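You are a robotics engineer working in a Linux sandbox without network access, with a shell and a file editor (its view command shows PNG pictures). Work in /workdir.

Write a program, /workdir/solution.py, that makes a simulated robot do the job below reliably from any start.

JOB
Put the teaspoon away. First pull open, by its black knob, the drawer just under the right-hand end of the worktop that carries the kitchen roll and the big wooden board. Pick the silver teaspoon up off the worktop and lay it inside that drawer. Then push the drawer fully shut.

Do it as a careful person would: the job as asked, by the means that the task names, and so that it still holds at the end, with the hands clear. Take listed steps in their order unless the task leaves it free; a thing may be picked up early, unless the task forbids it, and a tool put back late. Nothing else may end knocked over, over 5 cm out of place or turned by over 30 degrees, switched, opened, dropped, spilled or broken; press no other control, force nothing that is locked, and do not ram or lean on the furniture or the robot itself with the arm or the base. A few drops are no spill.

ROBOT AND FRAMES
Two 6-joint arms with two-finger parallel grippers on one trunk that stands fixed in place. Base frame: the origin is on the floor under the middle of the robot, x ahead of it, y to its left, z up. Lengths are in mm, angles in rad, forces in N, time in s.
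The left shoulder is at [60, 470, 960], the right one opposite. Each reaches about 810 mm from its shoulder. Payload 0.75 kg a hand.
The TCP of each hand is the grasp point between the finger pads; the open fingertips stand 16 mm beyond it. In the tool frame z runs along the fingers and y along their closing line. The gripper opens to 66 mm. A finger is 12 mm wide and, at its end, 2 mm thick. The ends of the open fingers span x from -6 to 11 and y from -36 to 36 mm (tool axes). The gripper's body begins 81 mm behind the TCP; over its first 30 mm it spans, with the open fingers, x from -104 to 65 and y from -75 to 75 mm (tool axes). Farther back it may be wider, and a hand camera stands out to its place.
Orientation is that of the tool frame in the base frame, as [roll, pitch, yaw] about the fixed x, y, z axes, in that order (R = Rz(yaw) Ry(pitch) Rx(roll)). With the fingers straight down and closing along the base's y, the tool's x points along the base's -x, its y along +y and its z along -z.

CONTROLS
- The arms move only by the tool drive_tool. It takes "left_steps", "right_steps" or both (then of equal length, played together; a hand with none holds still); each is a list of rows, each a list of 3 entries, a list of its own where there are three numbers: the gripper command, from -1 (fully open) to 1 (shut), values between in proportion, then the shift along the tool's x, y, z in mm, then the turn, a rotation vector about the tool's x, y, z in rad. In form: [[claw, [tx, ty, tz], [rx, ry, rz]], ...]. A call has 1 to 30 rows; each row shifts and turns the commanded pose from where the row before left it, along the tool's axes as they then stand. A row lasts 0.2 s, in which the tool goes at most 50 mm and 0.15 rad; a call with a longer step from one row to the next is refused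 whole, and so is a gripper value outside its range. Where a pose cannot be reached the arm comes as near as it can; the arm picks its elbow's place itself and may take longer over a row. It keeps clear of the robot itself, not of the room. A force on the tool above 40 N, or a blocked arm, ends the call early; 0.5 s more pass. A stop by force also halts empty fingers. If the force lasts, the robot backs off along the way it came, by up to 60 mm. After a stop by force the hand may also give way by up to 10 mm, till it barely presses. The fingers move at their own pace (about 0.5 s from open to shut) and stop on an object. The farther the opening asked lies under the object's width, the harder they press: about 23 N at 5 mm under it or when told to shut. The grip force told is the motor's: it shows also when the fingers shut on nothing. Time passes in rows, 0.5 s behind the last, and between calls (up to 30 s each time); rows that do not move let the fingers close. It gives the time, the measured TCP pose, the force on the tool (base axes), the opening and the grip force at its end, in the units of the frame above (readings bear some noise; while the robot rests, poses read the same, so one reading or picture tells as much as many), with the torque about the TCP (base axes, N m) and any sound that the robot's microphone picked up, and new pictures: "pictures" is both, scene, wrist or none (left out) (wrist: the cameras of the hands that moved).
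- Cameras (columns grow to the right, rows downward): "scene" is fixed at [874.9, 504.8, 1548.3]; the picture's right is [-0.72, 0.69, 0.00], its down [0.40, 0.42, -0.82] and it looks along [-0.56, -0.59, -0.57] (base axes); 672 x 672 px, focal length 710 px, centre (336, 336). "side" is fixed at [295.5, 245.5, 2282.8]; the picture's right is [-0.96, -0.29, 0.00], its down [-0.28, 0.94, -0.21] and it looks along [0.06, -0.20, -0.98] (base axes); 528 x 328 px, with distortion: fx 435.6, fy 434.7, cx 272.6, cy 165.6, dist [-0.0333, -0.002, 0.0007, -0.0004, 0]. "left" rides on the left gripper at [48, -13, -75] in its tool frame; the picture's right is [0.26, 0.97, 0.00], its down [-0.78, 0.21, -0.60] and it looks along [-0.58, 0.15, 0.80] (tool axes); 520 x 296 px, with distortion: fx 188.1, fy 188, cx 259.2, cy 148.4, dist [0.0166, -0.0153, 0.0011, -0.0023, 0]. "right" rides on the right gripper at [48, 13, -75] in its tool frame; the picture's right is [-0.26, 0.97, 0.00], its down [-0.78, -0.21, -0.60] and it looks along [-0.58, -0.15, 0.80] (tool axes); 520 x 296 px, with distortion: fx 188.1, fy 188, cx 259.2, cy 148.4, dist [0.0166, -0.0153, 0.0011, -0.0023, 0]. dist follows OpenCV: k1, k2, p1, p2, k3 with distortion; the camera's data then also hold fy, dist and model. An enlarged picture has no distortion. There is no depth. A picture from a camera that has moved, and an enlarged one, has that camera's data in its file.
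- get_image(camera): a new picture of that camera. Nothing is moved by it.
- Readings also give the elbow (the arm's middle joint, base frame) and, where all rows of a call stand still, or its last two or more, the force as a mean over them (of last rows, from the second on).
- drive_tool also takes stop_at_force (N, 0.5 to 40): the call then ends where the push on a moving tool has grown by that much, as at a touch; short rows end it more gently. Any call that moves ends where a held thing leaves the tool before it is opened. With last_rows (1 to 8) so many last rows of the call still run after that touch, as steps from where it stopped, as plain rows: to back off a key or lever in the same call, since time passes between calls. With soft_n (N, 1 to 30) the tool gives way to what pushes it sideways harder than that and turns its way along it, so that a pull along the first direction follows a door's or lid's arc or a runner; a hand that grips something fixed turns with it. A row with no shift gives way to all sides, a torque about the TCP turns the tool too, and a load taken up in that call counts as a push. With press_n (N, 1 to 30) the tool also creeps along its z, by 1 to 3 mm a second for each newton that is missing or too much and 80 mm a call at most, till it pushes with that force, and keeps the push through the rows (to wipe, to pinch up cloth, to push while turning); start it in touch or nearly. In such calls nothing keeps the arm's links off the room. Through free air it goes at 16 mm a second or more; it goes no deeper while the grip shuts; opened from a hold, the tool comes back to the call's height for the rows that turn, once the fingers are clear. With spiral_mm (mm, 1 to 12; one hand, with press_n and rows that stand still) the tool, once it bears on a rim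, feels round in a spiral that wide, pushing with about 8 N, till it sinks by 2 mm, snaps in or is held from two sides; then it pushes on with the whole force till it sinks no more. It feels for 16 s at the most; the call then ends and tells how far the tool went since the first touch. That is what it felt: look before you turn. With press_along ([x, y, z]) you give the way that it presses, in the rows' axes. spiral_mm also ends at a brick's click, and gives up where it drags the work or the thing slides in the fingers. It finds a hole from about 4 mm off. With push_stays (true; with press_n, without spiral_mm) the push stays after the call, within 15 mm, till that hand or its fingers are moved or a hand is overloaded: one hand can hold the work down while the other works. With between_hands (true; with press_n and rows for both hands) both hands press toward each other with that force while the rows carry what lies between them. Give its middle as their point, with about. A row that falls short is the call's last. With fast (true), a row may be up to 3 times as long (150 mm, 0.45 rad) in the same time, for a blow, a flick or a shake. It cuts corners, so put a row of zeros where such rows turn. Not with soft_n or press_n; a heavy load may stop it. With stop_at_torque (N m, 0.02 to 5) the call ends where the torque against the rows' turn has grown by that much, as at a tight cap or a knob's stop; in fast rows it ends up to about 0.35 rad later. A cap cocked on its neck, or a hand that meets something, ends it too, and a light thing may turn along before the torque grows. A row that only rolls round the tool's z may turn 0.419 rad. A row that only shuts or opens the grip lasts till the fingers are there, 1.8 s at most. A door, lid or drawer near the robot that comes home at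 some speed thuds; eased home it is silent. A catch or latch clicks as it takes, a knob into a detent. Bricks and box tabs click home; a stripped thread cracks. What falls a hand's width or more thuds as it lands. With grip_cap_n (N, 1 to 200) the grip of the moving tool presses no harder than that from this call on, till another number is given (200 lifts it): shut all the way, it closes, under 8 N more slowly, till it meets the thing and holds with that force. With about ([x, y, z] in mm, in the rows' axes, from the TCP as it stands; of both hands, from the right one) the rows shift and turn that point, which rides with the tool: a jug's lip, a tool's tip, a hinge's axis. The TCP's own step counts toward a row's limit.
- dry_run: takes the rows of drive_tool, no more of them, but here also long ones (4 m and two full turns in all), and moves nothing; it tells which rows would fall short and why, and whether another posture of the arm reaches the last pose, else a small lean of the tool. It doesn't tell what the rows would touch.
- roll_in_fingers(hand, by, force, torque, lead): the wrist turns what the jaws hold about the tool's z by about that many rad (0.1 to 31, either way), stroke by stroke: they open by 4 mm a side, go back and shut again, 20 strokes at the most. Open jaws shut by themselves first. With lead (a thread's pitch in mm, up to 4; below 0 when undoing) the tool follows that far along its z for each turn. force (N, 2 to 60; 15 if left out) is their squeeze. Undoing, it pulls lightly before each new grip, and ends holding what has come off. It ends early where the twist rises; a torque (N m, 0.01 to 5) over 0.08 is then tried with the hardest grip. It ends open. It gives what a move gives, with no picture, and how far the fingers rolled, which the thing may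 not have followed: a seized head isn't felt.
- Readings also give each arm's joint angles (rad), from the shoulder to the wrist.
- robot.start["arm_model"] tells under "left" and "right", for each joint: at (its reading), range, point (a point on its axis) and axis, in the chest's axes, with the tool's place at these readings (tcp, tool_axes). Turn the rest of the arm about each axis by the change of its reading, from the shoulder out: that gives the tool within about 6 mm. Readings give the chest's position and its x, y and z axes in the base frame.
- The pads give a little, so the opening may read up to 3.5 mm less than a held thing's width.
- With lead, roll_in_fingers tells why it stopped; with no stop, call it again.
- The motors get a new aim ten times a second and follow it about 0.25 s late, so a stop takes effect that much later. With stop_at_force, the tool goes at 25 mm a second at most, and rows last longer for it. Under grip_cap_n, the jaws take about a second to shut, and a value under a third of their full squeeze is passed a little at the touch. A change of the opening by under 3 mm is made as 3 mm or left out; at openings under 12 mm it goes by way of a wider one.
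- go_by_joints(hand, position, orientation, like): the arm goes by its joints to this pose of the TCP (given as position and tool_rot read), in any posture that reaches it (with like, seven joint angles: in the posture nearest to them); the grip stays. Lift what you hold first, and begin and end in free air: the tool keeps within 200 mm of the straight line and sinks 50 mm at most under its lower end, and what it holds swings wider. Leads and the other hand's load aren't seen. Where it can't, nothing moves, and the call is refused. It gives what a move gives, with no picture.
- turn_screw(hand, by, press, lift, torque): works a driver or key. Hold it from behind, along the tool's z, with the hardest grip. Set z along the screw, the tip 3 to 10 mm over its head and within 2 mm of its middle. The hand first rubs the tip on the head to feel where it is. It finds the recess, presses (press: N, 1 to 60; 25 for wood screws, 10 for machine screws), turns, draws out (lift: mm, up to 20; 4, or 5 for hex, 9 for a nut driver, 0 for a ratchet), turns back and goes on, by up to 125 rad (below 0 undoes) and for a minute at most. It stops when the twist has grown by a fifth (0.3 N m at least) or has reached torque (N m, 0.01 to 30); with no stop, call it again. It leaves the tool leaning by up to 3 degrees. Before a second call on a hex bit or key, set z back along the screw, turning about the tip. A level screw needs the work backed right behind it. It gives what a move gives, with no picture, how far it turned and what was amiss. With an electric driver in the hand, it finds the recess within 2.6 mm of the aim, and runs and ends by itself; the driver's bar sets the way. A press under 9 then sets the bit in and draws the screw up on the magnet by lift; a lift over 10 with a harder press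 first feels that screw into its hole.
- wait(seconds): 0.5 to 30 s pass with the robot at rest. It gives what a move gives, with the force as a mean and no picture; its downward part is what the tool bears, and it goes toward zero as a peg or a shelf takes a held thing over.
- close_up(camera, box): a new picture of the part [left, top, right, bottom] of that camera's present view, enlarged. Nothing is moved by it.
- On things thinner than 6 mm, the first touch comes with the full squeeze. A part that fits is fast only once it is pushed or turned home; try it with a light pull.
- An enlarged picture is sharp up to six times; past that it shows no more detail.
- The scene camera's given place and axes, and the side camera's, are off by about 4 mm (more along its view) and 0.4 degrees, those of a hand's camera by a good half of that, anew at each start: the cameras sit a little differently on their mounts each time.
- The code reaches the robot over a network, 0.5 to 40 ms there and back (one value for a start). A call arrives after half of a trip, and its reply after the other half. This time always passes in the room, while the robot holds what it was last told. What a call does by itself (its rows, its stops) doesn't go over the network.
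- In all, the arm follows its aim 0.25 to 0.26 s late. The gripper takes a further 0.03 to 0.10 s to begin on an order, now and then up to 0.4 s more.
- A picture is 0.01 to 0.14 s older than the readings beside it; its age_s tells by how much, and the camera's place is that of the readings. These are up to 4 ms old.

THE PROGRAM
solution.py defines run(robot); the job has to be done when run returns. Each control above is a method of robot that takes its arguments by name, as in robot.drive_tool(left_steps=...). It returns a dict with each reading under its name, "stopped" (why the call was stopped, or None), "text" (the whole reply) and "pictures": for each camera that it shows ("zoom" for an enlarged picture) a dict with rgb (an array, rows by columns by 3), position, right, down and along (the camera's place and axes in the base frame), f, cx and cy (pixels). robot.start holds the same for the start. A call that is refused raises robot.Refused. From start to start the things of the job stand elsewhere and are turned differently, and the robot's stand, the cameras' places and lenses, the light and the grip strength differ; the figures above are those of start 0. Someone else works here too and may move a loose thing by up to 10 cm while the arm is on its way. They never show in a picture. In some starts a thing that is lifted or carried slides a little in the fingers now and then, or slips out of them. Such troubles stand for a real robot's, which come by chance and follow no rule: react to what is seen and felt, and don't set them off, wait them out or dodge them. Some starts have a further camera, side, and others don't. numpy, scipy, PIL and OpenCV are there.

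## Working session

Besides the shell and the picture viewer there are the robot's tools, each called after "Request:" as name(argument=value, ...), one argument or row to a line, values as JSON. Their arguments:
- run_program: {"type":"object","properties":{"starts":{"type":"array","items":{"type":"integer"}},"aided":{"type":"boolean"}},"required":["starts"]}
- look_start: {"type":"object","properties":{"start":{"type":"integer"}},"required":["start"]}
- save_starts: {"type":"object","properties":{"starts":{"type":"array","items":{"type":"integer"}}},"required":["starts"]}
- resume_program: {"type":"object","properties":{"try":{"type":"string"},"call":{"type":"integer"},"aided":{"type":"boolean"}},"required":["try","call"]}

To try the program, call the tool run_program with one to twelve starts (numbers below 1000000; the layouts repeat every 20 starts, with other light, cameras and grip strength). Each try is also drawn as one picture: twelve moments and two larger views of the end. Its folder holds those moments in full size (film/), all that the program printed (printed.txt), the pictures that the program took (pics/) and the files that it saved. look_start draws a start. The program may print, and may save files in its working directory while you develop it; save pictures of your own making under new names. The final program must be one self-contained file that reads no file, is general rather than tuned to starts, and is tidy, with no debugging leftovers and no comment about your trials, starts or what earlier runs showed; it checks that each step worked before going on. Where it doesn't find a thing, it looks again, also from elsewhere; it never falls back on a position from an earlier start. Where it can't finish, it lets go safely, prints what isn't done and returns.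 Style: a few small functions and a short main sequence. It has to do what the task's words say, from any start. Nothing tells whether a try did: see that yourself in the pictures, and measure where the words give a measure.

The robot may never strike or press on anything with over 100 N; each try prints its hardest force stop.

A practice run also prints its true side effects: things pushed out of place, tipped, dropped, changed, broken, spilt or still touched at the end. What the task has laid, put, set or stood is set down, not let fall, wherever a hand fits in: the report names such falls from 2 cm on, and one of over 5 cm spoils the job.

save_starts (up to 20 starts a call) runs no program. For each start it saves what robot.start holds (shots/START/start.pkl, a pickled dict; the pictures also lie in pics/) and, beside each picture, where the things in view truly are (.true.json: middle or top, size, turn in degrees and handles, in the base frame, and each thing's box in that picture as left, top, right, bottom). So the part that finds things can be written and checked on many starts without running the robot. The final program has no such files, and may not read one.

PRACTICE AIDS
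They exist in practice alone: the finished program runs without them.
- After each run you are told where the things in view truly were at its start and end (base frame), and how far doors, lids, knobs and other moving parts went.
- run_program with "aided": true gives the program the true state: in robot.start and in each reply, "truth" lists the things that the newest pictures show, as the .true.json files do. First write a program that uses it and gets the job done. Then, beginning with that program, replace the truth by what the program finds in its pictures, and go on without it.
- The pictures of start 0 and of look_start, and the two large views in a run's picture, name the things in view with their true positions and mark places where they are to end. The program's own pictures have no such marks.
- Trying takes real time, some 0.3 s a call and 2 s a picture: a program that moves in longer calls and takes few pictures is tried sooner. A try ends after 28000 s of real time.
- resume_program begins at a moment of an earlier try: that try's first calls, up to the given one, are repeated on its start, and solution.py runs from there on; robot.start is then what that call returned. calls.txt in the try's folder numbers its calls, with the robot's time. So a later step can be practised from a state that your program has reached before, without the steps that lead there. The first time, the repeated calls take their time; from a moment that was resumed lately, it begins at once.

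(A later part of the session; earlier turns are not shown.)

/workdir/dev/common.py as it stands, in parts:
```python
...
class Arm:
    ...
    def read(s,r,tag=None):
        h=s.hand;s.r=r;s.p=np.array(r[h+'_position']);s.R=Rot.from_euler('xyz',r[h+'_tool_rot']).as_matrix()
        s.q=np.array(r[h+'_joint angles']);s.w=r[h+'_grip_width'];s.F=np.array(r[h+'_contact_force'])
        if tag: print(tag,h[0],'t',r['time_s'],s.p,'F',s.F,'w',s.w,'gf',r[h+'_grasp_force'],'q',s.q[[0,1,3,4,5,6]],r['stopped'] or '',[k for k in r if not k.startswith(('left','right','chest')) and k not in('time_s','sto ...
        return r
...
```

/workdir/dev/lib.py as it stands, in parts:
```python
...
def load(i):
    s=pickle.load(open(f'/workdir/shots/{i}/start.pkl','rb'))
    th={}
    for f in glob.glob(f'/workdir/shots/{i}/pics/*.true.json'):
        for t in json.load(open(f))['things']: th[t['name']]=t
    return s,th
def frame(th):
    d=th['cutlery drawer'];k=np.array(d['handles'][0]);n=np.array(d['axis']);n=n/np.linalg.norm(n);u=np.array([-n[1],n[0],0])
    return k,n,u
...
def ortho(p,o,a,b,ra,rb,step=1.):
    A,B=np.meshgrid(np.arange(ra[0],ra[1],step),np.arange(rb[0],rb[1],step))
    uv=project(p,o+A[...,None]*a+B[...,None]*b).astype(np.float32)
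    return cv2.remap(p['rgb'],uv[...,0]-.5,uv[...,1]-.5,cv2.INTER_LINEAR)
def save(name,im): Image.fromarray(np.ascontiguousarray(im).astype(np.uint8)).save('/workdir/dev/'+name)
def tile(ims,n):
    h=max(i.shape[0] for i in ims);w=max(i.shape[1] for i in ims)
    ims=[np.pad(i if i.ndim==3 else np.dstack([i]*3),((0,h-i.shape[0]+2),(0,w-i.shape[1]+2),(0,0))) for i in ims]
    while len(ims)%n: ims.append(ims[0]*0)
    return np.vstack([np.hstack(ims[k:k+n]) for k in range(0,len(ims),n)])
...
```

Request:
run_program(
  starts=[13,14,15,16,17,18,19,20,21,26,27,29],
  aided=true,
)

```text
start 13: the program ran to its end; ended at 10 s after 17 calls; force stops 0; side effects: none; picture: runs/023_start13/film.png
truly, at the start (base frame, mm): cutlery drawer middle [710.0, -236.0, 763.0], slid to 0.0 (shut 0.0, open 410.0); teaspoon middle [679.0, -269.0, 917.0], turned -90.0 degrees; toddler beaker middle [639.0, -469.0, 953.0], turned -135.0 degrees
truly, at the end (base frame, mm): cutlery drawer middle [710.0, -236.0, 763.0], slid to 0.0 (shut 0.0, open 410.0); teaspoon middle [679.0, -269.0, 917.0], turned -90.0 degrees; toddler beaker middle [639.0, -469.0, 953.0], turned -135.0 degrees; food waste caddy lid middle [792.0, -523.0, 1096.0], turned -135.0 degrees; kitchen roll middle [912.0, -332.0, 1048.0], turned -135.0 degrees; food waste caddy middle [792.0, -523.0, 994.0], turned -135.0 degrees; kitchen roll holder middle [912.0, -332.0, 1085.0], turned -135.0 degrees
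truly, parts that move: cutlery drawer slides from 0 (shut) to 410 (open) mm: 0 at the start, 0 to 0 on the way, 0 at the end

start 14: the program ran to its end; ended at 10 s after 17 calls; force stops 0; side effects: none; picture: runs/023_start14/film.png
truly, at the start (base frame, mm): cutlery drawer middle [710.0, -307.0, 763.0], slid to 0.0 (shut 0.0, open 410.0); teaspoon middle [659.0, -270.0, 917.0], turned -102.0 degrees; toddler beaker middle [517.0, -418.0, 953.0], turned -135.0 degrees
truly, at the end (base frame, mm): cutlery drawer middle [710.0, -307.0, 763.0], slid to 0.0 (shut 0.0, open 410.0); teaspoon middle [659.0, -270.0, 917.0], turned -102.0 degrees; toddler beaker middle [517.0, -418.0, 953.0], turned -135.0 degrees; kitchen roll middle [912.0, -403.0, 1048.0], turned -135.0 degrees; kitchen roll holder middle [912.0, -403.0, 1085.0], turned -135.0 degrees; food waste caddy lid middle [792.0, -594.0, 1096.0], turned -135.0 degrees; food waste caddy middle [792.0, -594.0, 994.0], turned -135.0 degrees
truly, parts that move: cutlery drawer slides from 0 (shut) to 410 (open) mm: 0 at the start, 0 to 0 on the way, 0 at the end

start 15: the program ran to its end; ended at 10 s after 17 calls; force stops 0; side effects: none; picture: runs/023_start15/film.png
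truly, at the start (base frame, mm): cutlery drawer middle [710.0, -307.0, 763.0], slid to 0.0 (shut 0.0, open 410.0); teaspoon middle [617.0, -185.0, 917.0], turned 139.0 degrees; magnetic planner middle [-76.0, -1023.0, 1070.0], turned 135.0 degrees
truly, at the end (base frame, mm): cutlery drawer middle [710.0, -307.0, 763.0], slid to 0.0 (shut 0.0, open 410.0); teaspoon middle [617.0, -185.0, 917.0], turned 139.0 degrees; toddler beaker middle [570.0, -420.0, 953.0], turned -135.0 degrees; kitchen roll middle [912.0, -403.0, 1048.0], turned -135.0 degrees; kitchen roll holder middle [912.0, -403.0, 1085.0], turned -135.0 degrees
truly, parts that move: cutlery drawer slides from 0 (shut) to 410 (open) mm: 0 at the start, 0 to 0 on the way, 0 at the end

start 16: the program ran to its end; ended at 10 s after 17 calls; force stops 0; side effects: none; picture: runs/023_start16/film.png
truly, at the start (base frame, mm): cutlery drawer middle [675.0, -272.0, 763.0], slid to 0.0 (shut 0.0, open 410.0); teaspoon middle [540.0, -194.0, 917.0], turned -80.0 degrees; toddler beaker middle [579.0, -480.0, 953.0], turned -135.0 degrees
truly, at the end (base frame, mm): cutlery drawer middle [675.0, -272.0, 763.0], slid to 0.0 (shut 0.0, open 410.0); teaspoon middle [540.0, -194.0, 917.0], turned -80.0 degrees; toddler beaker middle [579.0, -480.0, 953.0], turned -135.0 degrees; kitchen roll middle [877.0, -368.0, 1048.0], turned -135.0 degrees; kitchen roll holder middle [877.0, -368.0, 1085.0], turned -135.0 degrees; food waste caddy lid middle [757.0, -559.0, 1096.0], turned -135.0 degrees; food waste caddy middle [757.0, -559.0, 994.0], turned -135.0 degrees
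truly, parts that move: cutlery drawer slides from 0 (shut) to 410 (open) mm: 0 at the start, 0 to 0 on the way, 0 at the end

start 17: the program ran to its end; ended at 10 s after 17 calls; force stops 0; side effects: none; picture: runs/023_start17/film.png
truly, at the start (base frame, mm): cutlery drawer middle [710.0, -236.0, 763.0], slid to 0.0 (shut 0.0, open 410.0); teaspoon middle [672.0, -230.0, 917.0], turned -31.0 degrees; magnetic planner middle [-76.0, -952.0, 1070.0], turned 135.0 degrees
truly, at the end (base frame, mm): cutlery drawer middle [710.0, -236.0, 763.0], slid to 0.0 (shut 0.0, open 410.0); teaspoon middle [672.0, -230.0, 917.0], turned -31.0 degrees; toddler beaker middle [603.0, -316.0, 953.0], turned -135.0 degrees; kitchen roll middle [912.0, -332.0, 1048.0], turned -135.0 degrees; food waste caddy lid middle [792.0, -523.0, 1096.0], turned -135.0 degrees; kitchen roll holder middle [912.0, -332.0, 1085.0], turned -135.0 degrees; food waste caddy middle [792.0, -523.0, 994.0], turned -135.0 degrees
truly, parts that move: cutlery drawer slides from 0 (shut) to 410 (open) mm: 0 at the start, 0 to 0 on the way, 0 at the end

start 18: the program ran to its end; ended at 9 s after 17 calls; force stops 0; side effects: none; picture: runs/023_start18/film.png
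truly, at the start (base frame, mm): cutlery drawer middle [710.0, -378.0, 763.0], slid to 0.0 (shut 0.0, open 410.0); teaspoon middle [598.0, -494.0, 917.0], turned 37.0 degrees; toddler beaker middle [637.0, -609.0, 953.0], turned -135.0 degrees
truly, at the end (base frame, mm): cutlery drawer middle [710.0, -378.0, 763.0], slid to 0.0 (shut 0.0, open 410.0); teaspoon middle [598.0, -494.0, 917.0], turned 37.0 degrees; toddler beaker middle [637.0, -609.0, 953.0], turned -135.0 degrees; food waste caddy lid middle [792.0, -665.0, 1096.0], turned -135.0 degrees; food waste caddy middle [792.0, -665.0, 994.0], turned -135.0 degrees; kitchen roll middle [912.0, -474.0, 1048.0], turned -135.0 degrees; kitchen roll holder middle [912.0, -474.0, 1085.0], turned -135.0 degrees
truly, parts that move: cutlery drawer slides from 0 (shut) to 410 (open) mm: 0 at the start, 0 to 0 on the way, 0 at the end

start 19: the program ran to its end; ended at 10 s after 17 calls; force stops 0; side effects: none; picture: runs/023_start19/film.png
truly, at the start (base frame, mm): cutlery drawer middle [710.0, -236.0, 763.0], slid to 0.0 (shut 0.0, open 410.0); teaspoon middle [598.0, -81.0, 917.0], turned 28.0 degrees
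truly, at the end (base frame, mm): cutlery drawer middle [710.0, -236.0, 763.0], slid to 0.0 (shut 0.0, open 410.0); teaspoon middle [598.0, -81.0, 917.0], turned 28.0 degrees; toddler beaker middle [593.0, -326.0, 953.0], turned -135.0 degrees; kitchen roll middle [912.0, -332.0, 1048.0], turned -135.0 degrees; kitchen roll holder middle [912.0, -332.0, 1085.0], turned -135.0 degrees
truly, parts that move: cutlery drawer slides from 0 (shut) to 410 (open) mm: 0 at the start, 0 to 0 on the way, 0 at the end

start 20: the program ran to its end; ended at 10 s after 17 calls; force stops 0; side effects: none; picture: runs/023_start20/film.png
truly, at the start (base frame, mm): cutlery drawer middle [745.0, -272.0, 763.0], slid to 0.0 (shut 0.0, open 410.0); teaspoon middle [598.0, -169.0, 917.0], turned 12.0 degrees; toddler beaker middle [525.0, -355.0, 953.0], turned -135.0 degrees
truly, at the end (base frame, mm): cutlery drawer middle [745.0, -272.0, 763.0], slid to 0.0 (shut 0.0, open 410.0); teaspoon middle [598.0, -169.0, 917.0], turned 12.0 degrees; toddler beaker middle [525.0, -355.0, 953.0], turned -135.0 degrees; kitchen roll middle [948.0, -368.0, 1048.0], turned -135.0 degrees
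truly, parts that move: cutlery drawer slides from 0 (shut) to 410 (open) mm: 0 at the start, 0 to 0 on the way, 0 at the end

start 21: the program ran to its end; ended at 10 s after 17 calls; force stops 0; side effects: none; picture: runs/023_start21/film.png
truly, at the start (base frame, mm): cutlery drawer middle [745.0, -272.0, 763.0], slid to 0.0 (shut 0.0, open 410.0); teaspoon middle [634.0, -160.0, 917.0], turned -109.0 degrees; toddler beaker middle [524.0, -354.0, 953.0], turned -135.0 degrees
truly, at the end (base frame, mm): cutlery drawer middle [745.0, -272.0, 763.0], slid to 0.0 (shut 0.0, open 410.0); teaspoon middle [634.0, -160.0, 917.0], turned -109.0 degrees; toddler beaker middle [524.0, -354.0, 953.0], turned -135.0 degrees; kitchen roll middle [948.0, -368.0, 1048.0], turned -135.0 degrees; kitchen roll holder middle [948.0, -368.0, 1085.0], turned -135.0 degrees; food waste caddy lid middle [827.0, -559.0, 1096.0], turned -135.0 degrees
truly, parts that move: cutlery drawer slides from 0 (shut) to 410 (open) mm: 0 at the start, 0 to 0 on the way, 0 at the end

start 26: the program ran to its end; ended at 10 s after 17 calls; force stops 0; side effects: none; picture: runs/023_start26/film.png
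truly, at the start (base frame, mm): cutlery drawer middle [710.0, -236.0, 763.0], slid to 0.0 (shut 0.0, open 410.0); teaspoon middle [607.0, -93.0, 917.0], turned 160.0 degrees
truly, at the end (base frame, mm): cutlery drawer middle [710.0, -236.0, 763.0], slid to 0.0 (shut 0.0, open 410.0); teaspoon middle [607.0, -93.0, 917.0], turned 160.0 degrees; toddler beaker middle [581.0, -338.0, 953.0], turned -135.0 degrees; kitchen roll middle [912.0, -332.0, 1048.0], turned -135.0 degrees; kitchen roll holder middle [912.0, -332.0, 1085.0], turned -135.0 degrees
truly, parts that move: cutlery drawer slides from 0 (shut) to 410 (open) mm: 0 at the start, 0 to 0 on the way, 0 at the end

start 27: the program ran to its end; ended at 10 s after 17 calls; force stops 0; side effects: none; picture: runs/023_start27/film.png
truly, at the start (base frame, mm): cutlery drawer middle [781.0, -377.0, 763.0], slid to 0.0 (shut 0.0, open 410.0); teaspoon middle [679.0, -245.0, 917.0], turned 170.0 degrees; magnetic planner middle [-5.0, -1094.0, 1070.0], turned 135.0 degrees
truly, at the end (base frame, mm): cutlery drawer middle [781.0, -377.0, 763.0], slid to 0.0 (shut 0.0, open 410.0); teaspoon middle [679.0, -245.0, 917.0], turned 170.0 degrees; toddler beaker middle [556.0, -457.0, 953.0], turned -135.0 degrees; kitchen roll middle [983.0, -474.0, 1048.0], turned -135.0 degrees; kitchen roll holder middle [983.0, -474.0, 1085.0], turned -135.0 degrees
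truly, parts that move: cutlery drawer slides from 0 (shut) to 410 (open) mm: 0 at the start, 0 to 0 on the way, 0 at the end

start 29: the program ran to its end; ended at 10 s after 17 calls; force stops 0; side effects: none; picture: runs/023_start29/film.png
truly, at the start (base frame, mm): cutlery drawer middle [781.0, -236.0, 763.0], slid to 0.0 (shut 0.0, open 410.0); teaspoon middle [647.0, -107.0, 917.0], turned -140.0 degrees; toddler beaker middle [595.0, -395.0, 953.0], turned -135.0 degrees
truly, at the end (base frame, mm): cutlery drawer middle [781.0, -236.0, 763.0], slid to 0.0 (shut 0.0, open 410.0); teaspoon middle [647.0, -107.0, 917.0], turned -140.0 degrees; toddler beaker middle [595.0, -395.0, 953.0], turned -135.0 degrees; kitchen roll middle [983.0, -332.0, 1048.0], turned -135.0 degrees
truly, parts that move: cutlery drawer slides from 0 (shut) to 410 (open) mm: 0 at the start, 0 to 0 on the way, 0 at the end
```

```bash
cd /workdir/dev; cat >> lib.py <<'E'
def logs():
    out={}
    for f in sorted(glob.glob('/workdir/runs/02[123]_start*/log.pkl')):
        out[int(f.split('start')[1].split('/')[0])]=pickle.load(open(f,'rb'))
    return dict(sorted(out.items()))
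E
cat > t6.py <<'E'
from lib import *
D=logs();ims=[]
for i in(12,14,19,27):
    for e in D[i]:
        if e['tag'].startswith('over'): ims.append(cv2.resize(e['pic']['rgb'],(416,237),interpolation=cv2.INTER_AREA))
save('a.png',tile(ims,4))
ims=[]
for i,L in D.items():
    s,th=load(i);k,n,u=frame(th)
    o=ortho(L[0]['pic'],k+[0,0,125],u,n,(-400,500),(-500,200),3.);ims.append(o)
save('b.png',tile(ims,5))
E
python t6.py
```

```text
(no output)
```

View /workdir/dev/a.png

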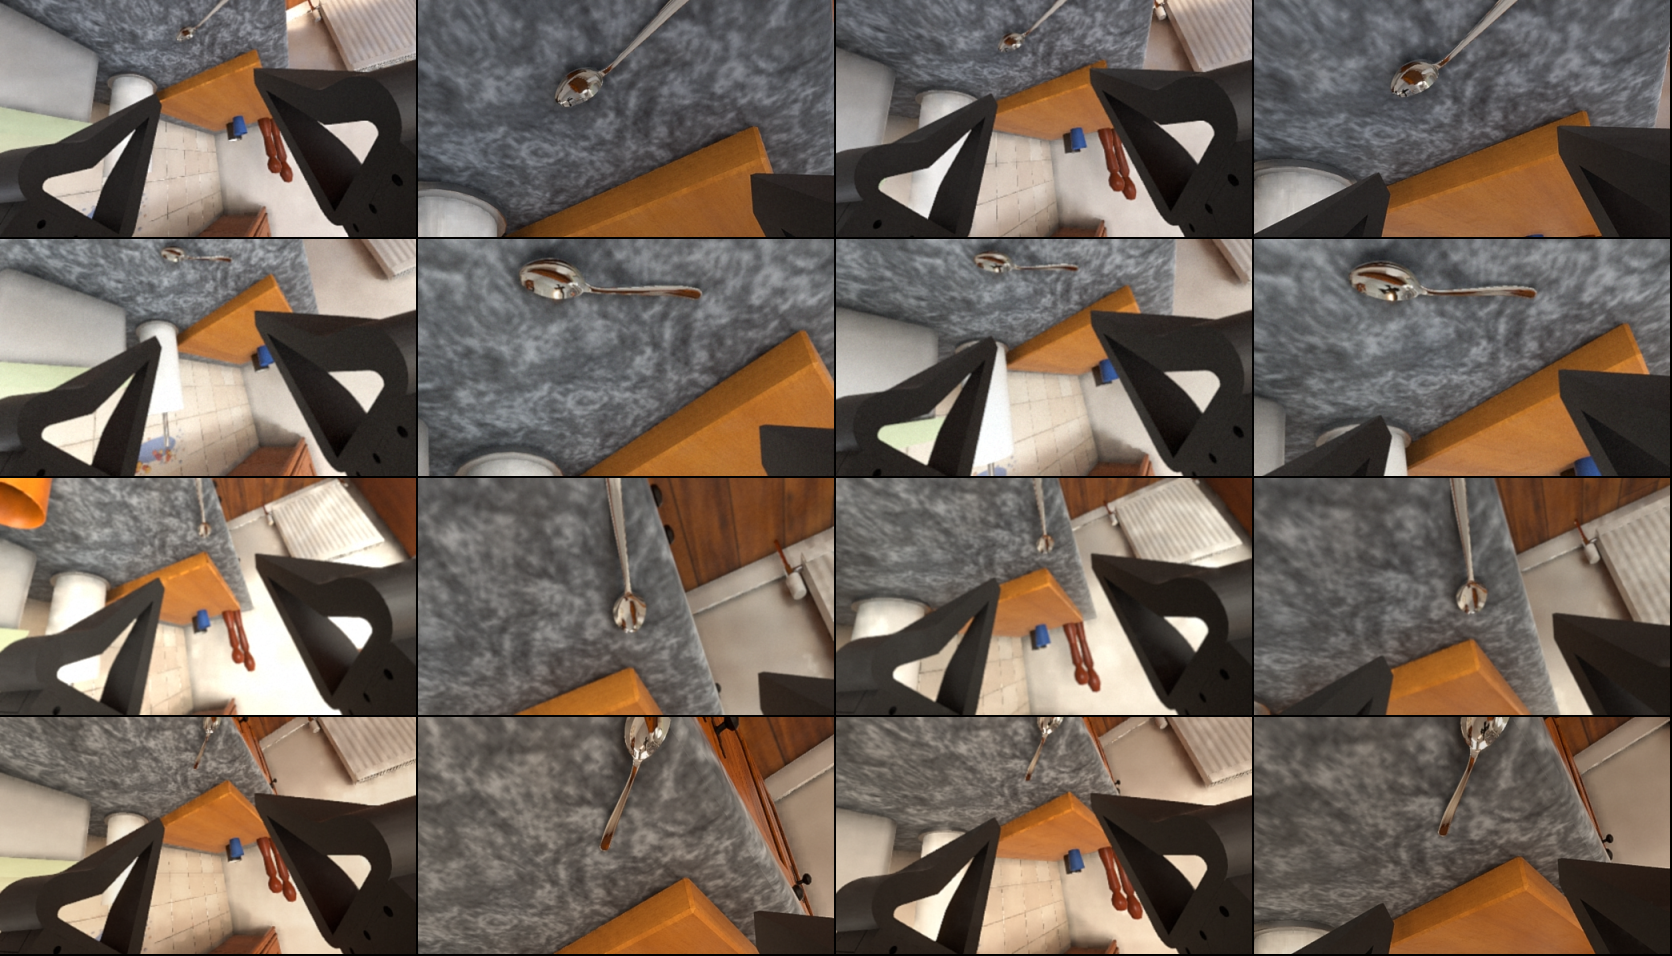

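View /workdir/dev/b.png

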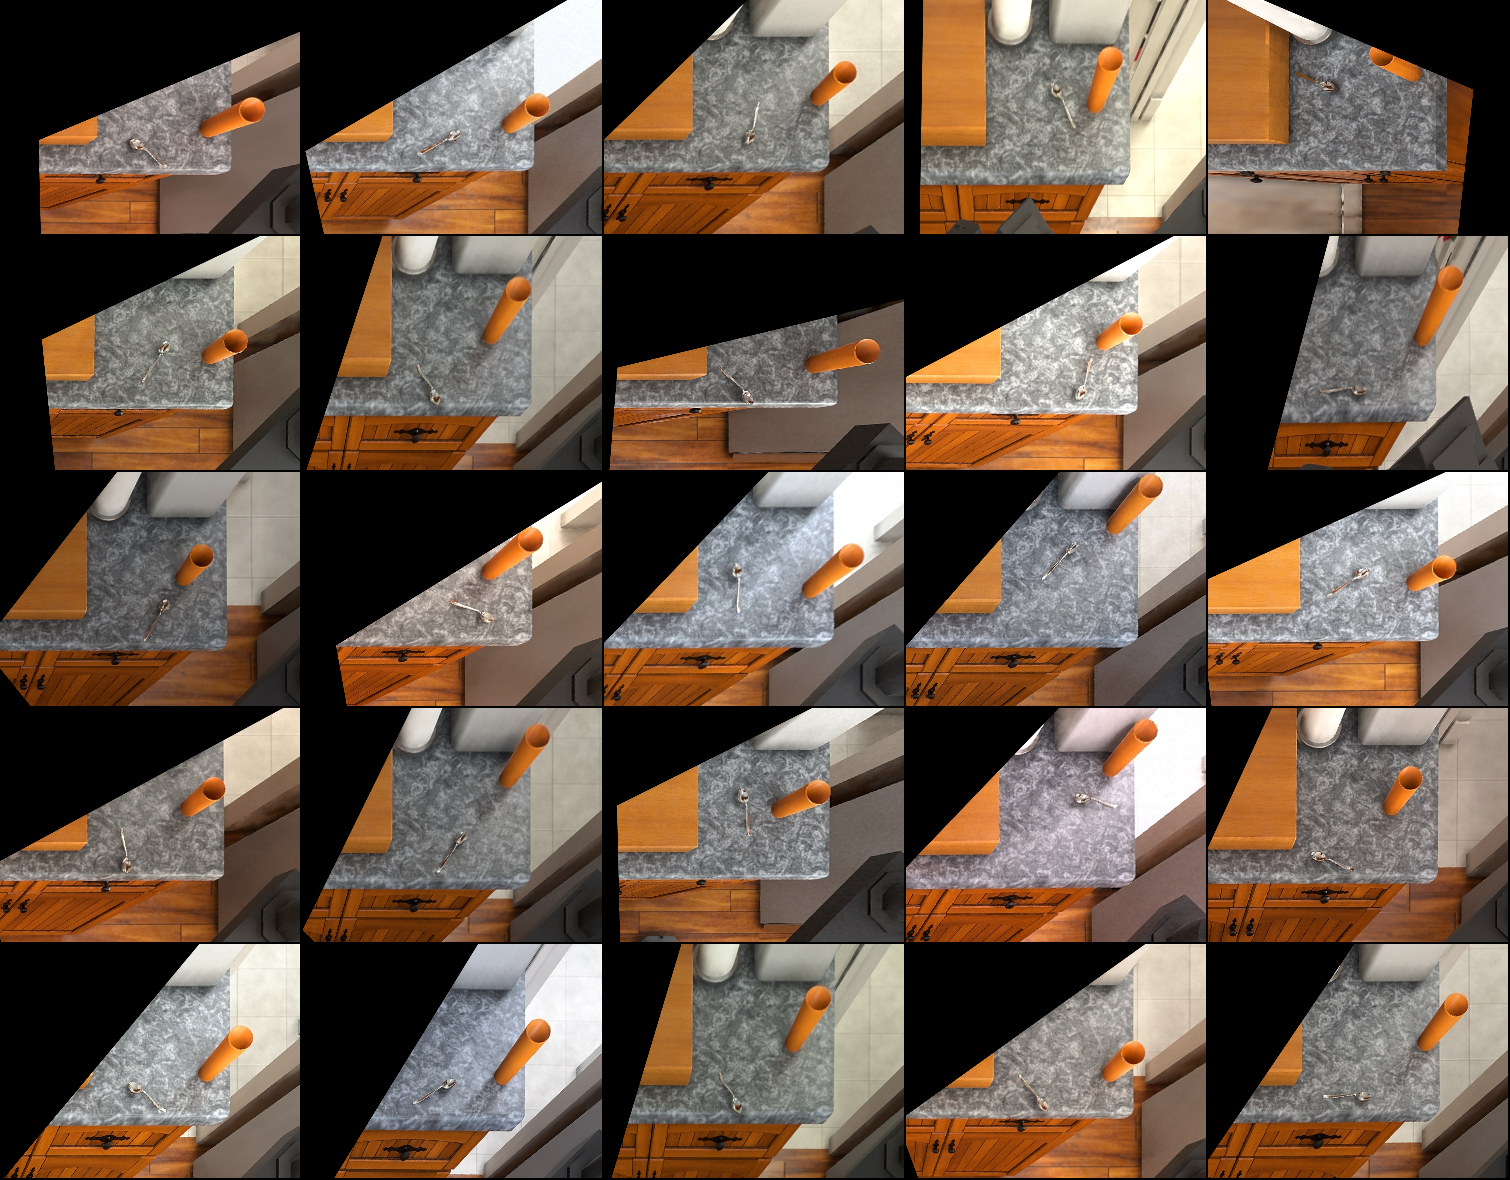

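```bash
cd /workdir/dev; cat > see.py <<'E'
import cv2
import numpy as np
UP=np.array([0,0,1.])
TOP, SLAB = 910.0, 870.0
def unit(v): return v/np.linalg.norm(v,axis=-1,keepdims=True)

def project(pic, points):
    """Pixel coordinates of base-frame points (NaN behind the camera)."""
    d = np.asarray(points, float) - pic["position"]
    depth = d @ pic["along"]
    depth = np.where(depth > 1, depth, np.nan)
    x, y = d @ pic["right"] / depth, d @ pic["down"] / depth
    if pic.get("dist") is not None:
        k1, k2, p1, p2, k3 = pic["dist"]
        r2 = np.minimum(x * x + y * y, 3)
        gain = 1 + r2 * (k1 + r2 * (k2 + r2 * k3))
        x, y = x * gain + 2 * p1 * x * y + p2 * (r2 + 2 * x * x), y * gain + 2 * p2 * x * y + p1 * (r2 + 2 * y * y)
    return np.stack([pic["cx"] + pic["f"] * x, pic["cy"] + pic.get("fy", pic["f"]) * y], -1)

def sample(pic, points, image=None):
    """Values of a picture at a 2-D array of base-frame points, and which of them are in view."""
    image = pic["rgb"] if image is None else image
    px = np.nan_to_num(project(pic, points), nan=-9).clip(-9, 9999).astype(np.float32) - 0.5
    seen = (px > 0).all(-1) & (px < np.array(image.shape[1::-1]) - 1).all(-1)
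    return cv2.remap(image.astype(np.float32), px[..., 0], px[..., 1], cv2.INTER_LINEAR, borderMode=cv2.BORDER_REPLICATE), seen

def lattice(origin, a, b, along_a, along_b):
    return origin + along_a[None, :, None] * a + along_b[:, None, None] * b

def blur(image, sigma):
    return cv2.GaussianBlur(image.astype(np.float32), (0, 0), sigma)

def warmth(rgb):
    return (rgb[..., 0] - rgb[..., 2]) / (rgb[..., 0] + rgb[..., 2] + 20)

def speckle(rgb):
    grey = np.log(rgb.mean(-1) + 10)
    return cv2.medianBlur((np.abs(blur(grey, .8) - blur(grey, 2)) * 2000).clip(0, 255).astype(np.uint8), 9)
E
cat > t7.py <<'E'
from lib import load,frame,logs,save,tile
from see import *
D=logs();ims=[]
for i,L in list(D.items())[:20]:
    pic=L[0]['pic']
    P=lattice(UP*TOP,np.array([0,-1,0]),np.array([-1,0,0]),np.arange(-350,800,3.),np.arange(-1050,-250,3.))
    rgb,seen=sample(pic,P);s=speckle(rgb).astype(float)*seen;w=warmth(rgb)*seen
    ims.append(np.dstack([(w*500).clip(0,255),(s*4).clip(0,255),(s>18)*(w<.2)*255]))
save('a.png',tile(ims,4))
E
python t7.py
```

```text
(no output)
```

View /workdir/dev/a.png

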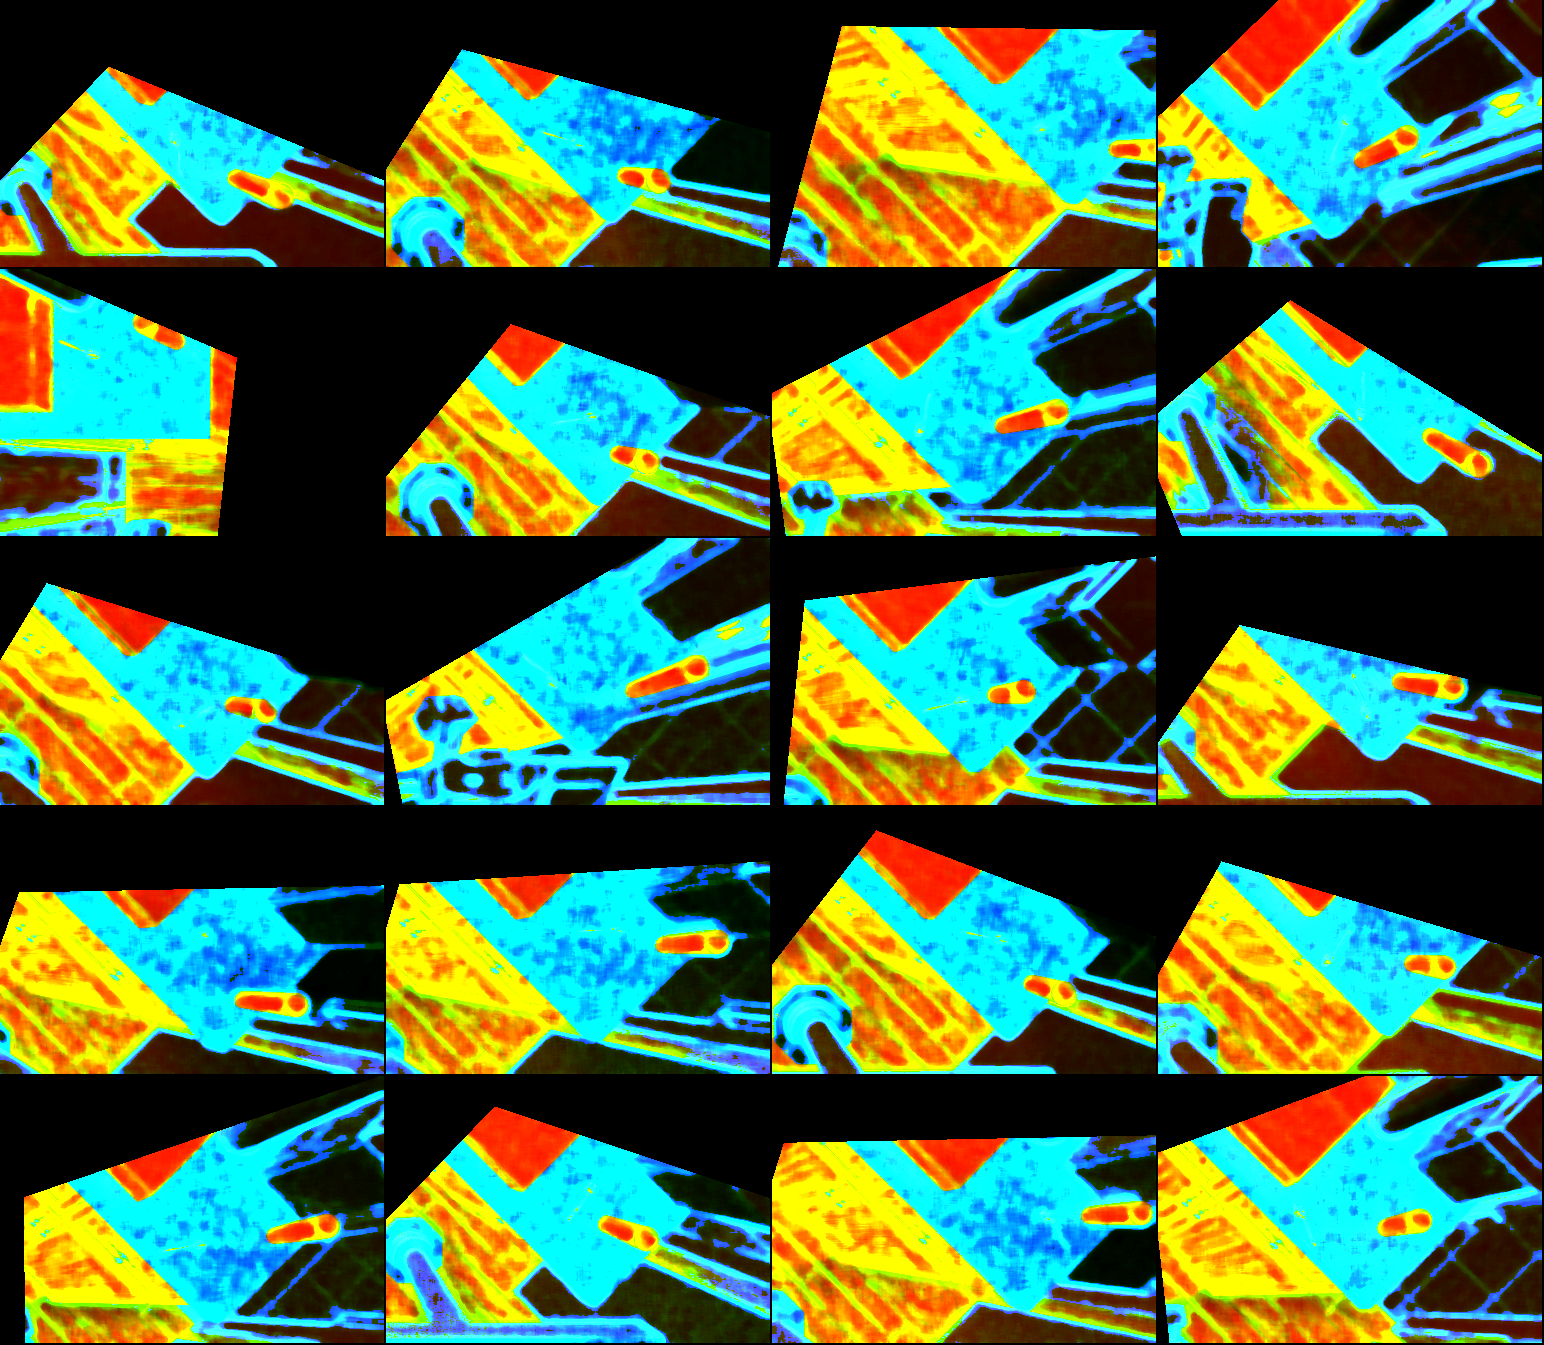

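```bash
cd /workdir/dev; python - <<'E'
s=open('see.py').read()
s=s[:s.index('def speckle')]+'''def speckle(rgb):
    """How strongly a picture varies in every direction at once: high on the stone, low on plain things and edges."""
    grey = blur(np.log(rgb.mean(-1) + 10), 0.7)
    gy, gx = np.gradient(grey)
    norm = np.sqrt(gx * gx + gy * gy + 0.006 ** 2)
    gx, gy = gx / norm, gy / norm
    xx, yy, xy = blur(gx * gx, 2.5), blur(gy * gy, 2.5), blur(gx * gy, 2.5)
    return (xx + yy) - np.hypot(xx - yy, 2 * xy)


def heading(angle):
    return np.array([np.cos(angle), np.sin(angle), 0])


def rough_corner(pic):
    """The best match for a stone top with wood in front of it and nothing of the kind beyond its right end."""
    step, best = 4.0, (-9, None, None)
    span = np.arange(-800, 800, step)
    middle = np.array([600, -100, TOP])
    rgb, seen = sample(pic, lattice(middle, heading(0), heading(np.pi / 2), span, span))
    wood = (warmth(rgb) > 0.3) * seen
    stone = ((speckle(rgb) - 0.1) / 0.2).clip(0, 1) * (warmth(rgb) < 0.22) * seen
    maps = dict(pic=pic, layers=np.dstack([stone, wood, seen]).astype(np.float32))
    for angle in np.radians(np.arange(60, 300, 3)):
        n = heading(angle)
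        u = np.cross(UP, n)
        px = ((lattice(0, u, n, span, span)[..., :2] - span[0]) / step).astype(np.float32)
        turned = cv2.remap(maps["layers"], px[..., 0], px[..., 1], cv2.INTER_LINEAR)
        sums = cv2.integral(np.pad(turned, ((100, 100), (100, 100), (0, 0))))

        def share(layer, u0, u1, n0, n1):
            at = lambda a, b: sums[100 + int(b / step):, 100 + int(a / step):][:len(span), :len(span)]
            total = at(u1, n1) - at(u0, n1) - at(u1, n0) + at(u0, n0)
            return total[..., layer] / (total[..., 2] + 0.2 * (u1 - u0) * (n1 - n0) / step ** 2)

        score = (2 * share(0, -400, 0, -260, 0) + share(0, -48, 0, -200, 0) - share(0, 0, 48, -200, 0)
                 + share(0, -400, 0, -32, 0) + share(1, -400, -80, 0, 32))
        j, i = np.unravel_index(score.argmax(), score.shape)
        if score[j, i] > best[0]:
            best = score[j, i], middle + span[i] * u + span[j] * n, angle
    return best
'''
open('see.py','w').write(s)
E
cat > t7.py <<'E'
from lib import load,frame,logs,save,tile
from see import *
import time
D=logs();ims=[]
for i,L in list(D.items()):
    pic=L[0]['pic'];s,th=load(i);k,n,u=frame(th)
    t=time.time();sc,c,a=rough_corner(pic)
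    print(i,round(sc,2),round((c-k)@u),round((c-k)@n),round(np.degrees(a-np.arctan2(n[1],n[0]))),round(time.time()-t,1),end=' | ')
    P=lattice(UP*TOP,np.array([0,-1,0]),np.array([-1,0,0]),np.arange(-350,800,4.),np.arange(-1050,-250,4.))
    rgb,seen=sample(pic,P);s=speckle(rgb).astype(float)*seen;w=warmth(rgb)*seen
    ims.append(np.dstack([(w>.3)*200,(s*400).clip(0,255),(s*400).clip(0,255)]))
save('a.png',tile(ims[:15],5))
E
python t7.py
```

```text
0 3.21 306 4 3 2.7 | 1 3.58 833 243 45 2.9 | 2 3.95 675 451 45 2.9 | 3 3.6 275 56 0 2.9 | 4 4.04 315 13 0 2.9 | 5 3.31 -62 44 -75 3.0 | 6 3.34 -56 63 -75 3.0 | 7 3.33 -5 174 -75 2.7 | 8 3.56 314 34 0 2.8 | 9 3.44 292 60 0 2.8 | 10 3.79 282 38 0 3.2 | 11 3.25 294 20 0 2.9 | 12 3.3 -57 46 -75 3.0 | 13 3.45 302 26 0 3.1 | 14 3.36 315 12 0 3.0 | 15 3.57 275 16 0 3.0 | 16 3.41 299 58 -3 2.9 | 17 3.28 406 529 -45 2.8 | 18 3.58 293 38 0 2.9 | 19 3.38 282 26 0 3.0 | 20 3.45 198 44 0 3.0 | 21 3.43 182 60 0 2.8 | 26 3.39 282 42 0 3.0 | 27 3.4 271 24 0 2.8 | 29 3.35 300 36 0 2.8 | 
```

View /workdir/dev/a.png

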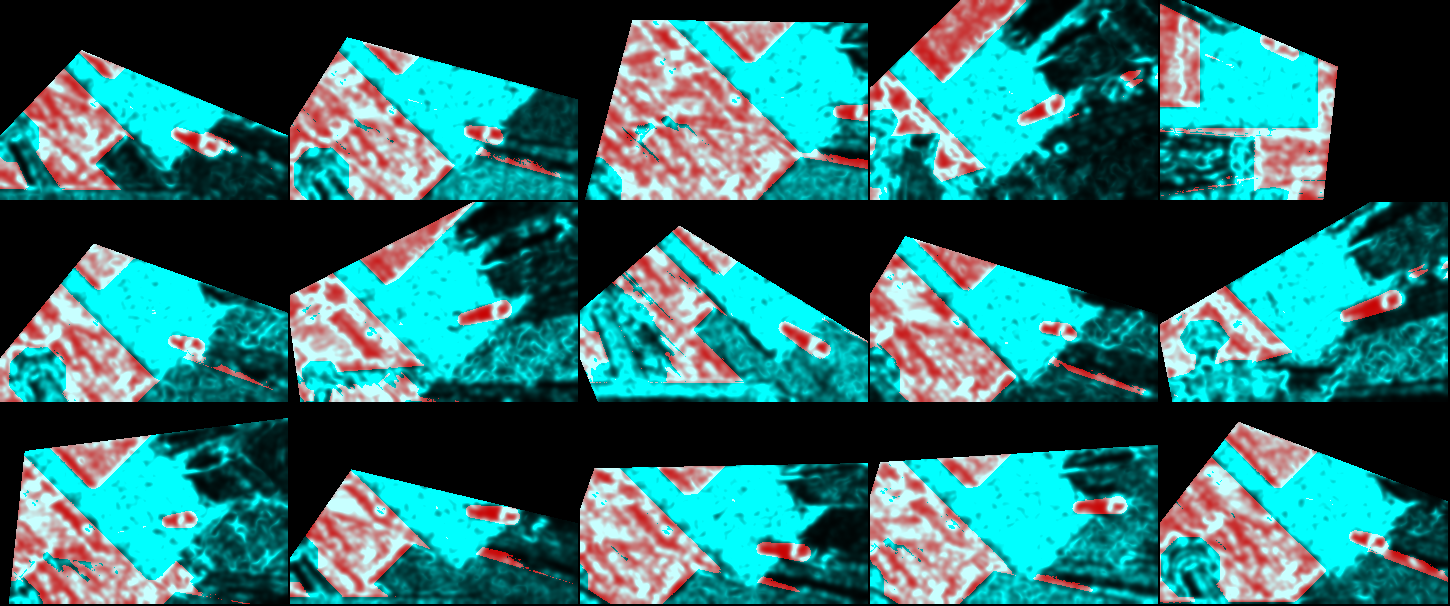

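```bash
cd /workdir/dev; python - <<'E'
s=open('see.py').read()
i=s.index('def speckle');j=s.index('def heading')
s=s[:i]+'''def speckle(rgb):
    """How strongly a picture varies in every direction at once: high on the stone, low on plain things and edges."""
    gy, gx = np.gradient(blur(np.log(rgb.mean(-1) + 15), 1))
    xx, yy, xy = blur(gx * gx, 2), blur(gy * gy, 2), blur(gx * gy, 2)
    weak, strong = (np.sqrt(np.abs(xx + yy + sign * np.hypot(xx - yy, 2 * xy))) for sign in (-1, 1))
    return weak - 0.15 * strong


'''+s[j:]
s=s.replace("stone = ((speckle(rgb) - 0.1) / 0.2).clip(0, 1)","stone = ((speckle(rgb) - 0.003) / 0.005).clip(0, 1)").replace("step, best = 4.0","step, best = 3.0")
open('see.py','w').write(s)
E
cat > t7.py <<'E'
from lib import load,frame,logs,save,tile
from see import *
import time
D=logs();ims=[]
for i,L in list(D.items()):
    pic=L[0]['pic'];s,th=load(i);k,n,u=frame(th)
    P=lattice(UP*TOP,np.array([0,-1,0]),np.array([-1,0,0]),np.arange(-300,750,3.),np.arange(-950,-300,3.))
    rgb,seen=sample(pic,P);s=speckle(rgb).astype(float)*seen;w=warmth(rgb)*seen
    st=((s-.003)/.005).clip(0,1)*(w<.22)
    m=cv2.morphologyEx((blur(st,2)>.5).astype(np.uint8),cv2.MORPH_OPEN,cv2.getStructuringElement(cv2.MORPH_ELLIPSE,(15,15)))
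    ims.append(np.dstack([(w>.3)*200,st*255,m*255]))
save('a.png',tile(ims[:20],4))
E
python t7.py
```

```text
(no output)
```

View /workdir/dev/a.png

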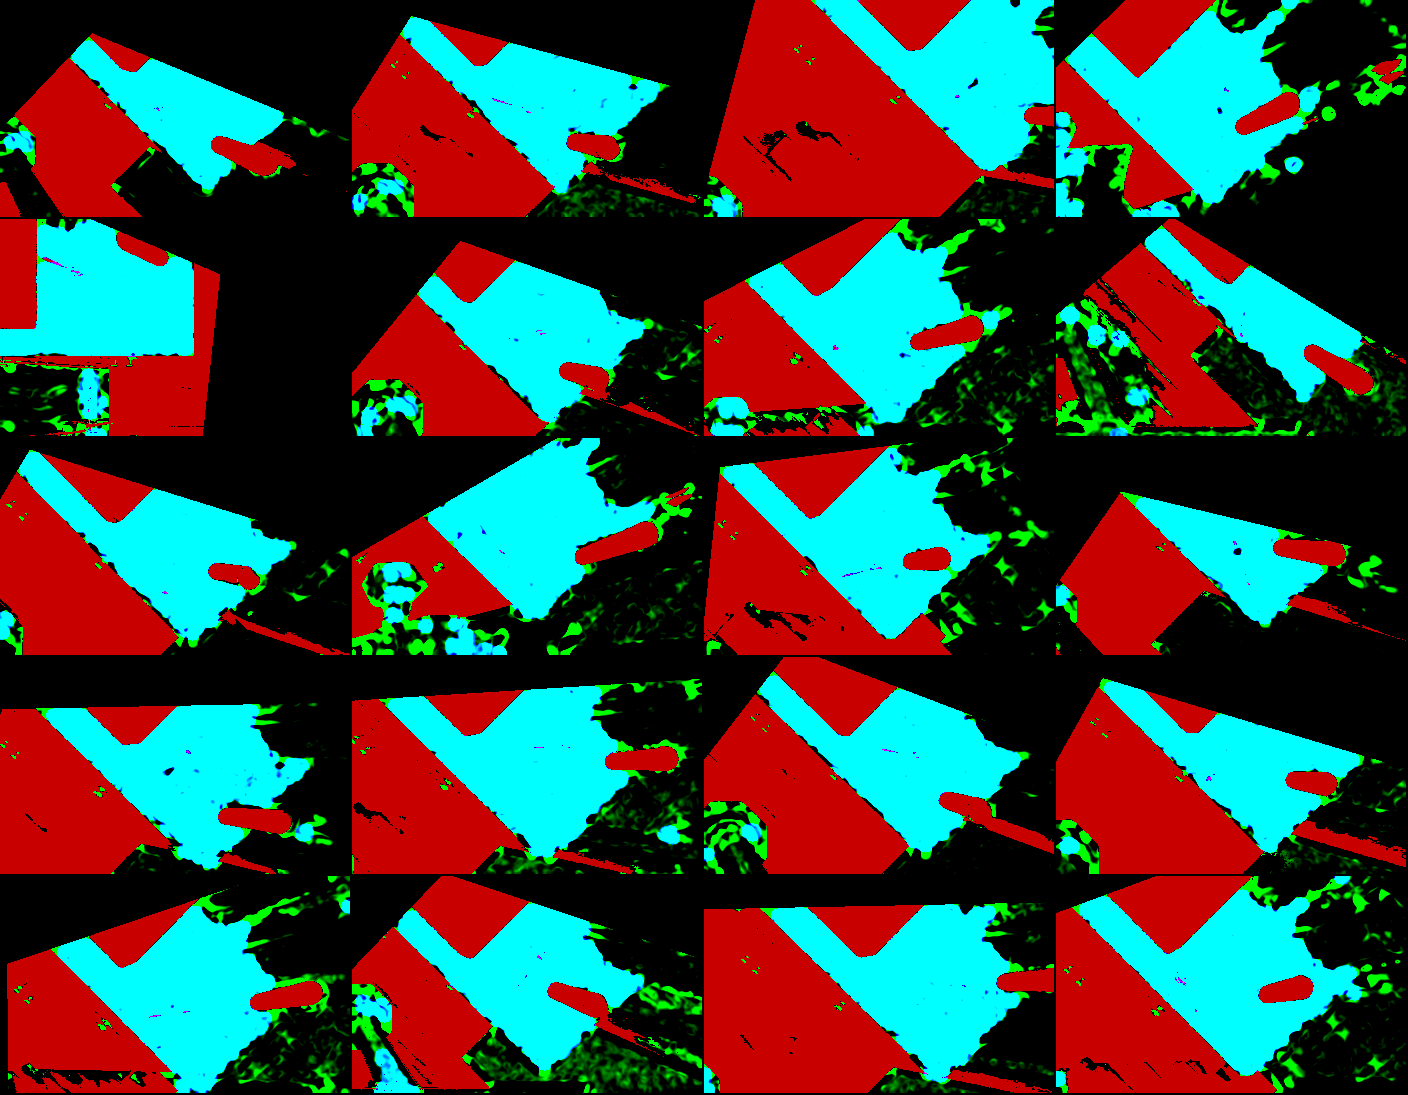

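```bash
cd /workdir/dev; python - <<'E'
s=open('see.py').read()
s=s[:s.index('def rough_corner')]+'''def disc(size):
    return cv2.getStructuringElement(cv2.MORPH_ELLIPSE, (size, size))


def at_height(pic, points, z):
    """Where the camera's rays through these points meet the level z."""
    ray = points - pic["position"]
    return pic["position"] + ray * (z - pic["position"][2]) / ray[..., 2:]


def find_worktop(pic):
    """The stone top's front edge and right end: (place for the shut knob, outward direction), or None."""
    grid = lattice(UP * TOP, heading(0), heading(np.pi / 2), np.arange(200, 1200, 3.0), np.arange(-1000, 800, 3.0))
    rgb, seen = sample(pic, grid)
    warm = warmth(rgb)
    stone = blur(((speckle(rgb) - 0.003) / 0.005).clip(0, 1) * (warm < 0.22) * seen, 2) > 0.5
    count, labels, stats, _ = cv2.connectedComponentsWithStats(cv2.morphologyEx(np.uint8(stone), cv2.MORPH_OPEN, disc(15)))
    if count < 2 or stats[1:, -1].max() < 2500:
        return None
    stone = labels == 1 + stats[1:, -1].argmax()
    wood = np.uint8(blur(warm, 0.7) > 0.3)
    rim = (wood > cv2.erode(wood, disc(3))) & (cv2.dilate(np.uint8(stone), disc(13)) > 0) & seen
    gy, gx = np.gradient(blur(wood, 2))
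    points, facing = at_height(pic, grid[rim], SLAB), np.arctan2(gy, gx)[rim]
    on_edge = np.zeros(len(points), bool)
    for angle in np.radians(np.arange(90, 270, 0.5)):
        offset = np.where(np.cos(facing - angle) > 0.9, points @ heading(angle), np.nan)
        votes, bins = np.histogram(offset, np.arange(-900, -150, 2.0))
        near = np.abs(offset - bins[np.convolve(votes, np.ones(3), "same").argmax()] - 1) < 4
        on_edge = max(on_edge, near, key=np.sum)
    if on_edge.sum() < 35:
        return None
    dx, dy, x, y = cv2.fitLine(points[on_edge, :2].astype(np.float32), cv2.DIST_HUBER, 1, 0.01, 0.001).ravel()
    n = np.array([dy, -dx, 0.0]) * np.sign(dx * y - dy * x)
    u = np.cross(UP, n)
    top = grid[stone]
    depth = ((np.array([x, y, 0]) - top) @ n) // 9
    ends = np.array([max(top[depth == row], key=lambda p: p @ u) for row in range(2, 30) if (depth == row).any()])
    end = np.percentile(ends @ u, 65)
    if pic["position"] @ u > end:
        end = np.percentile(at_height(pic, ends, SLAB) @ u, 65)
    return u * (end - END) + n * (np.array([x, y, 0]) @ n - EDGE) + UP * KNOB_Z, n
'''
s=s.replace("TOP, SLAB = 910.0, 870.0","TOP, SLAB, KNOB_Z, END, EDGE = 910.0, 870.0, 785.0, 287.0, 10.0")
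open('see.py','w').write(s)
E
cat > t7.py <<'E'
from lib import load,frame,logs,save,tile
from see import *
import time
D=logs();E=[]
cases=[(i,L[0]['pic']) for i,L in D.items()]+[(i,load(i)[0]['pictures']['scene']) for i in range(20,40)]+[(i,load(i)[0]['pictures']['side']) for i in range(0,40,3)]
for j,(i,pic) in enumerate(cases):
    s,th=load(i);k,n,u=frame(th)
    t=time.time();r=find_worktop(pic)
    if j in(25,45):print('\n')
    if r is None: print(i,None,end=' | ');continue
    c,m=r;e=[(c-k)@u,(c-k)@n,np.degrees(np.arcsin(m@u))];E.append(e)
    print(i,'%.0f %.0f %.1f'%tuple(e),end=' | ')
print(time.time()-t,np.mean(E[:25],0),np.std(E[:25],0))
E
python t7.py
```

```text
0 13 -2 -0.0 | 1 7 -12 0.3 | 2 2 -19 0.2 | 3 -10 2 0.2 | 4 -6 -0 0.4 | 5 17 -1 -0.3 | 6 -0 -11 -0.0 | 7 25 -3 -0.0 | 8 13 8 -0.5 | 9 -8 -3 0.8 | 10 -8 6 -0.1 | 11 9 -12 -0.0 | 12 7 -13 0.3 | 13 17 -13 -0.0 | 14 9 -12 0.4 | 15 -16 -9 -0.0 | 16 -1 -0 -0.3 | 17 -3 -5 0.1 | 18 5 0 0.6 | 19 7 -11 -0.0 | 20 6 -2 -0.0 | 21 -29 3 -0.7 | 26 -1 -11 -0.0 | 27 -9 -7 0.0 | 29 11 -13 0.6 | 

20 5 -2 -0.0 | 21 -38 3 -0.6 | 22 -10 4 -0.3 | 23 -7 -3 0.3 | 24 4 -3 0.0 | 25 3 -13 0.4 | 26 -1 -11 -0.0 | 27 -9 -7 0.1 | 28 18 -6 -0.0 | 29 5 -14 0.6 | 30 -10 -7 -0.0 | 31 10 -8 -0.5 | 32 -63 -1 0.4 | 33 5 -8 0.0 | 34 10 3 -0.0 | 35 8 -8 -0.0 | 36 -20 4 0.0 | 37 3 -8 -0.0 | 38 -15 9 0.0 | 39 -3 -10 0.3 | 

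0 1 3 -0.1 | 3 4 -3 -0.0 | 6 8 5 -0.0 | 9 -2 -1 0.4 | 12 12 -7 0.3 | 15 1 -4 -0.0 | 18 -6 -6 0.0 | 21 15 -2 0.4 | 24 5 1 0.3 | 27 -7 -2 0.2 | 30 -8 -3 -0.1 | 33 6 3 -0.0 | 36 1 2 -0.1 | 39 -5 4 0.3 | 0.1571669578552246 [ 2.26 -5.62  0.08] [11.59  6.9   0.32]
```

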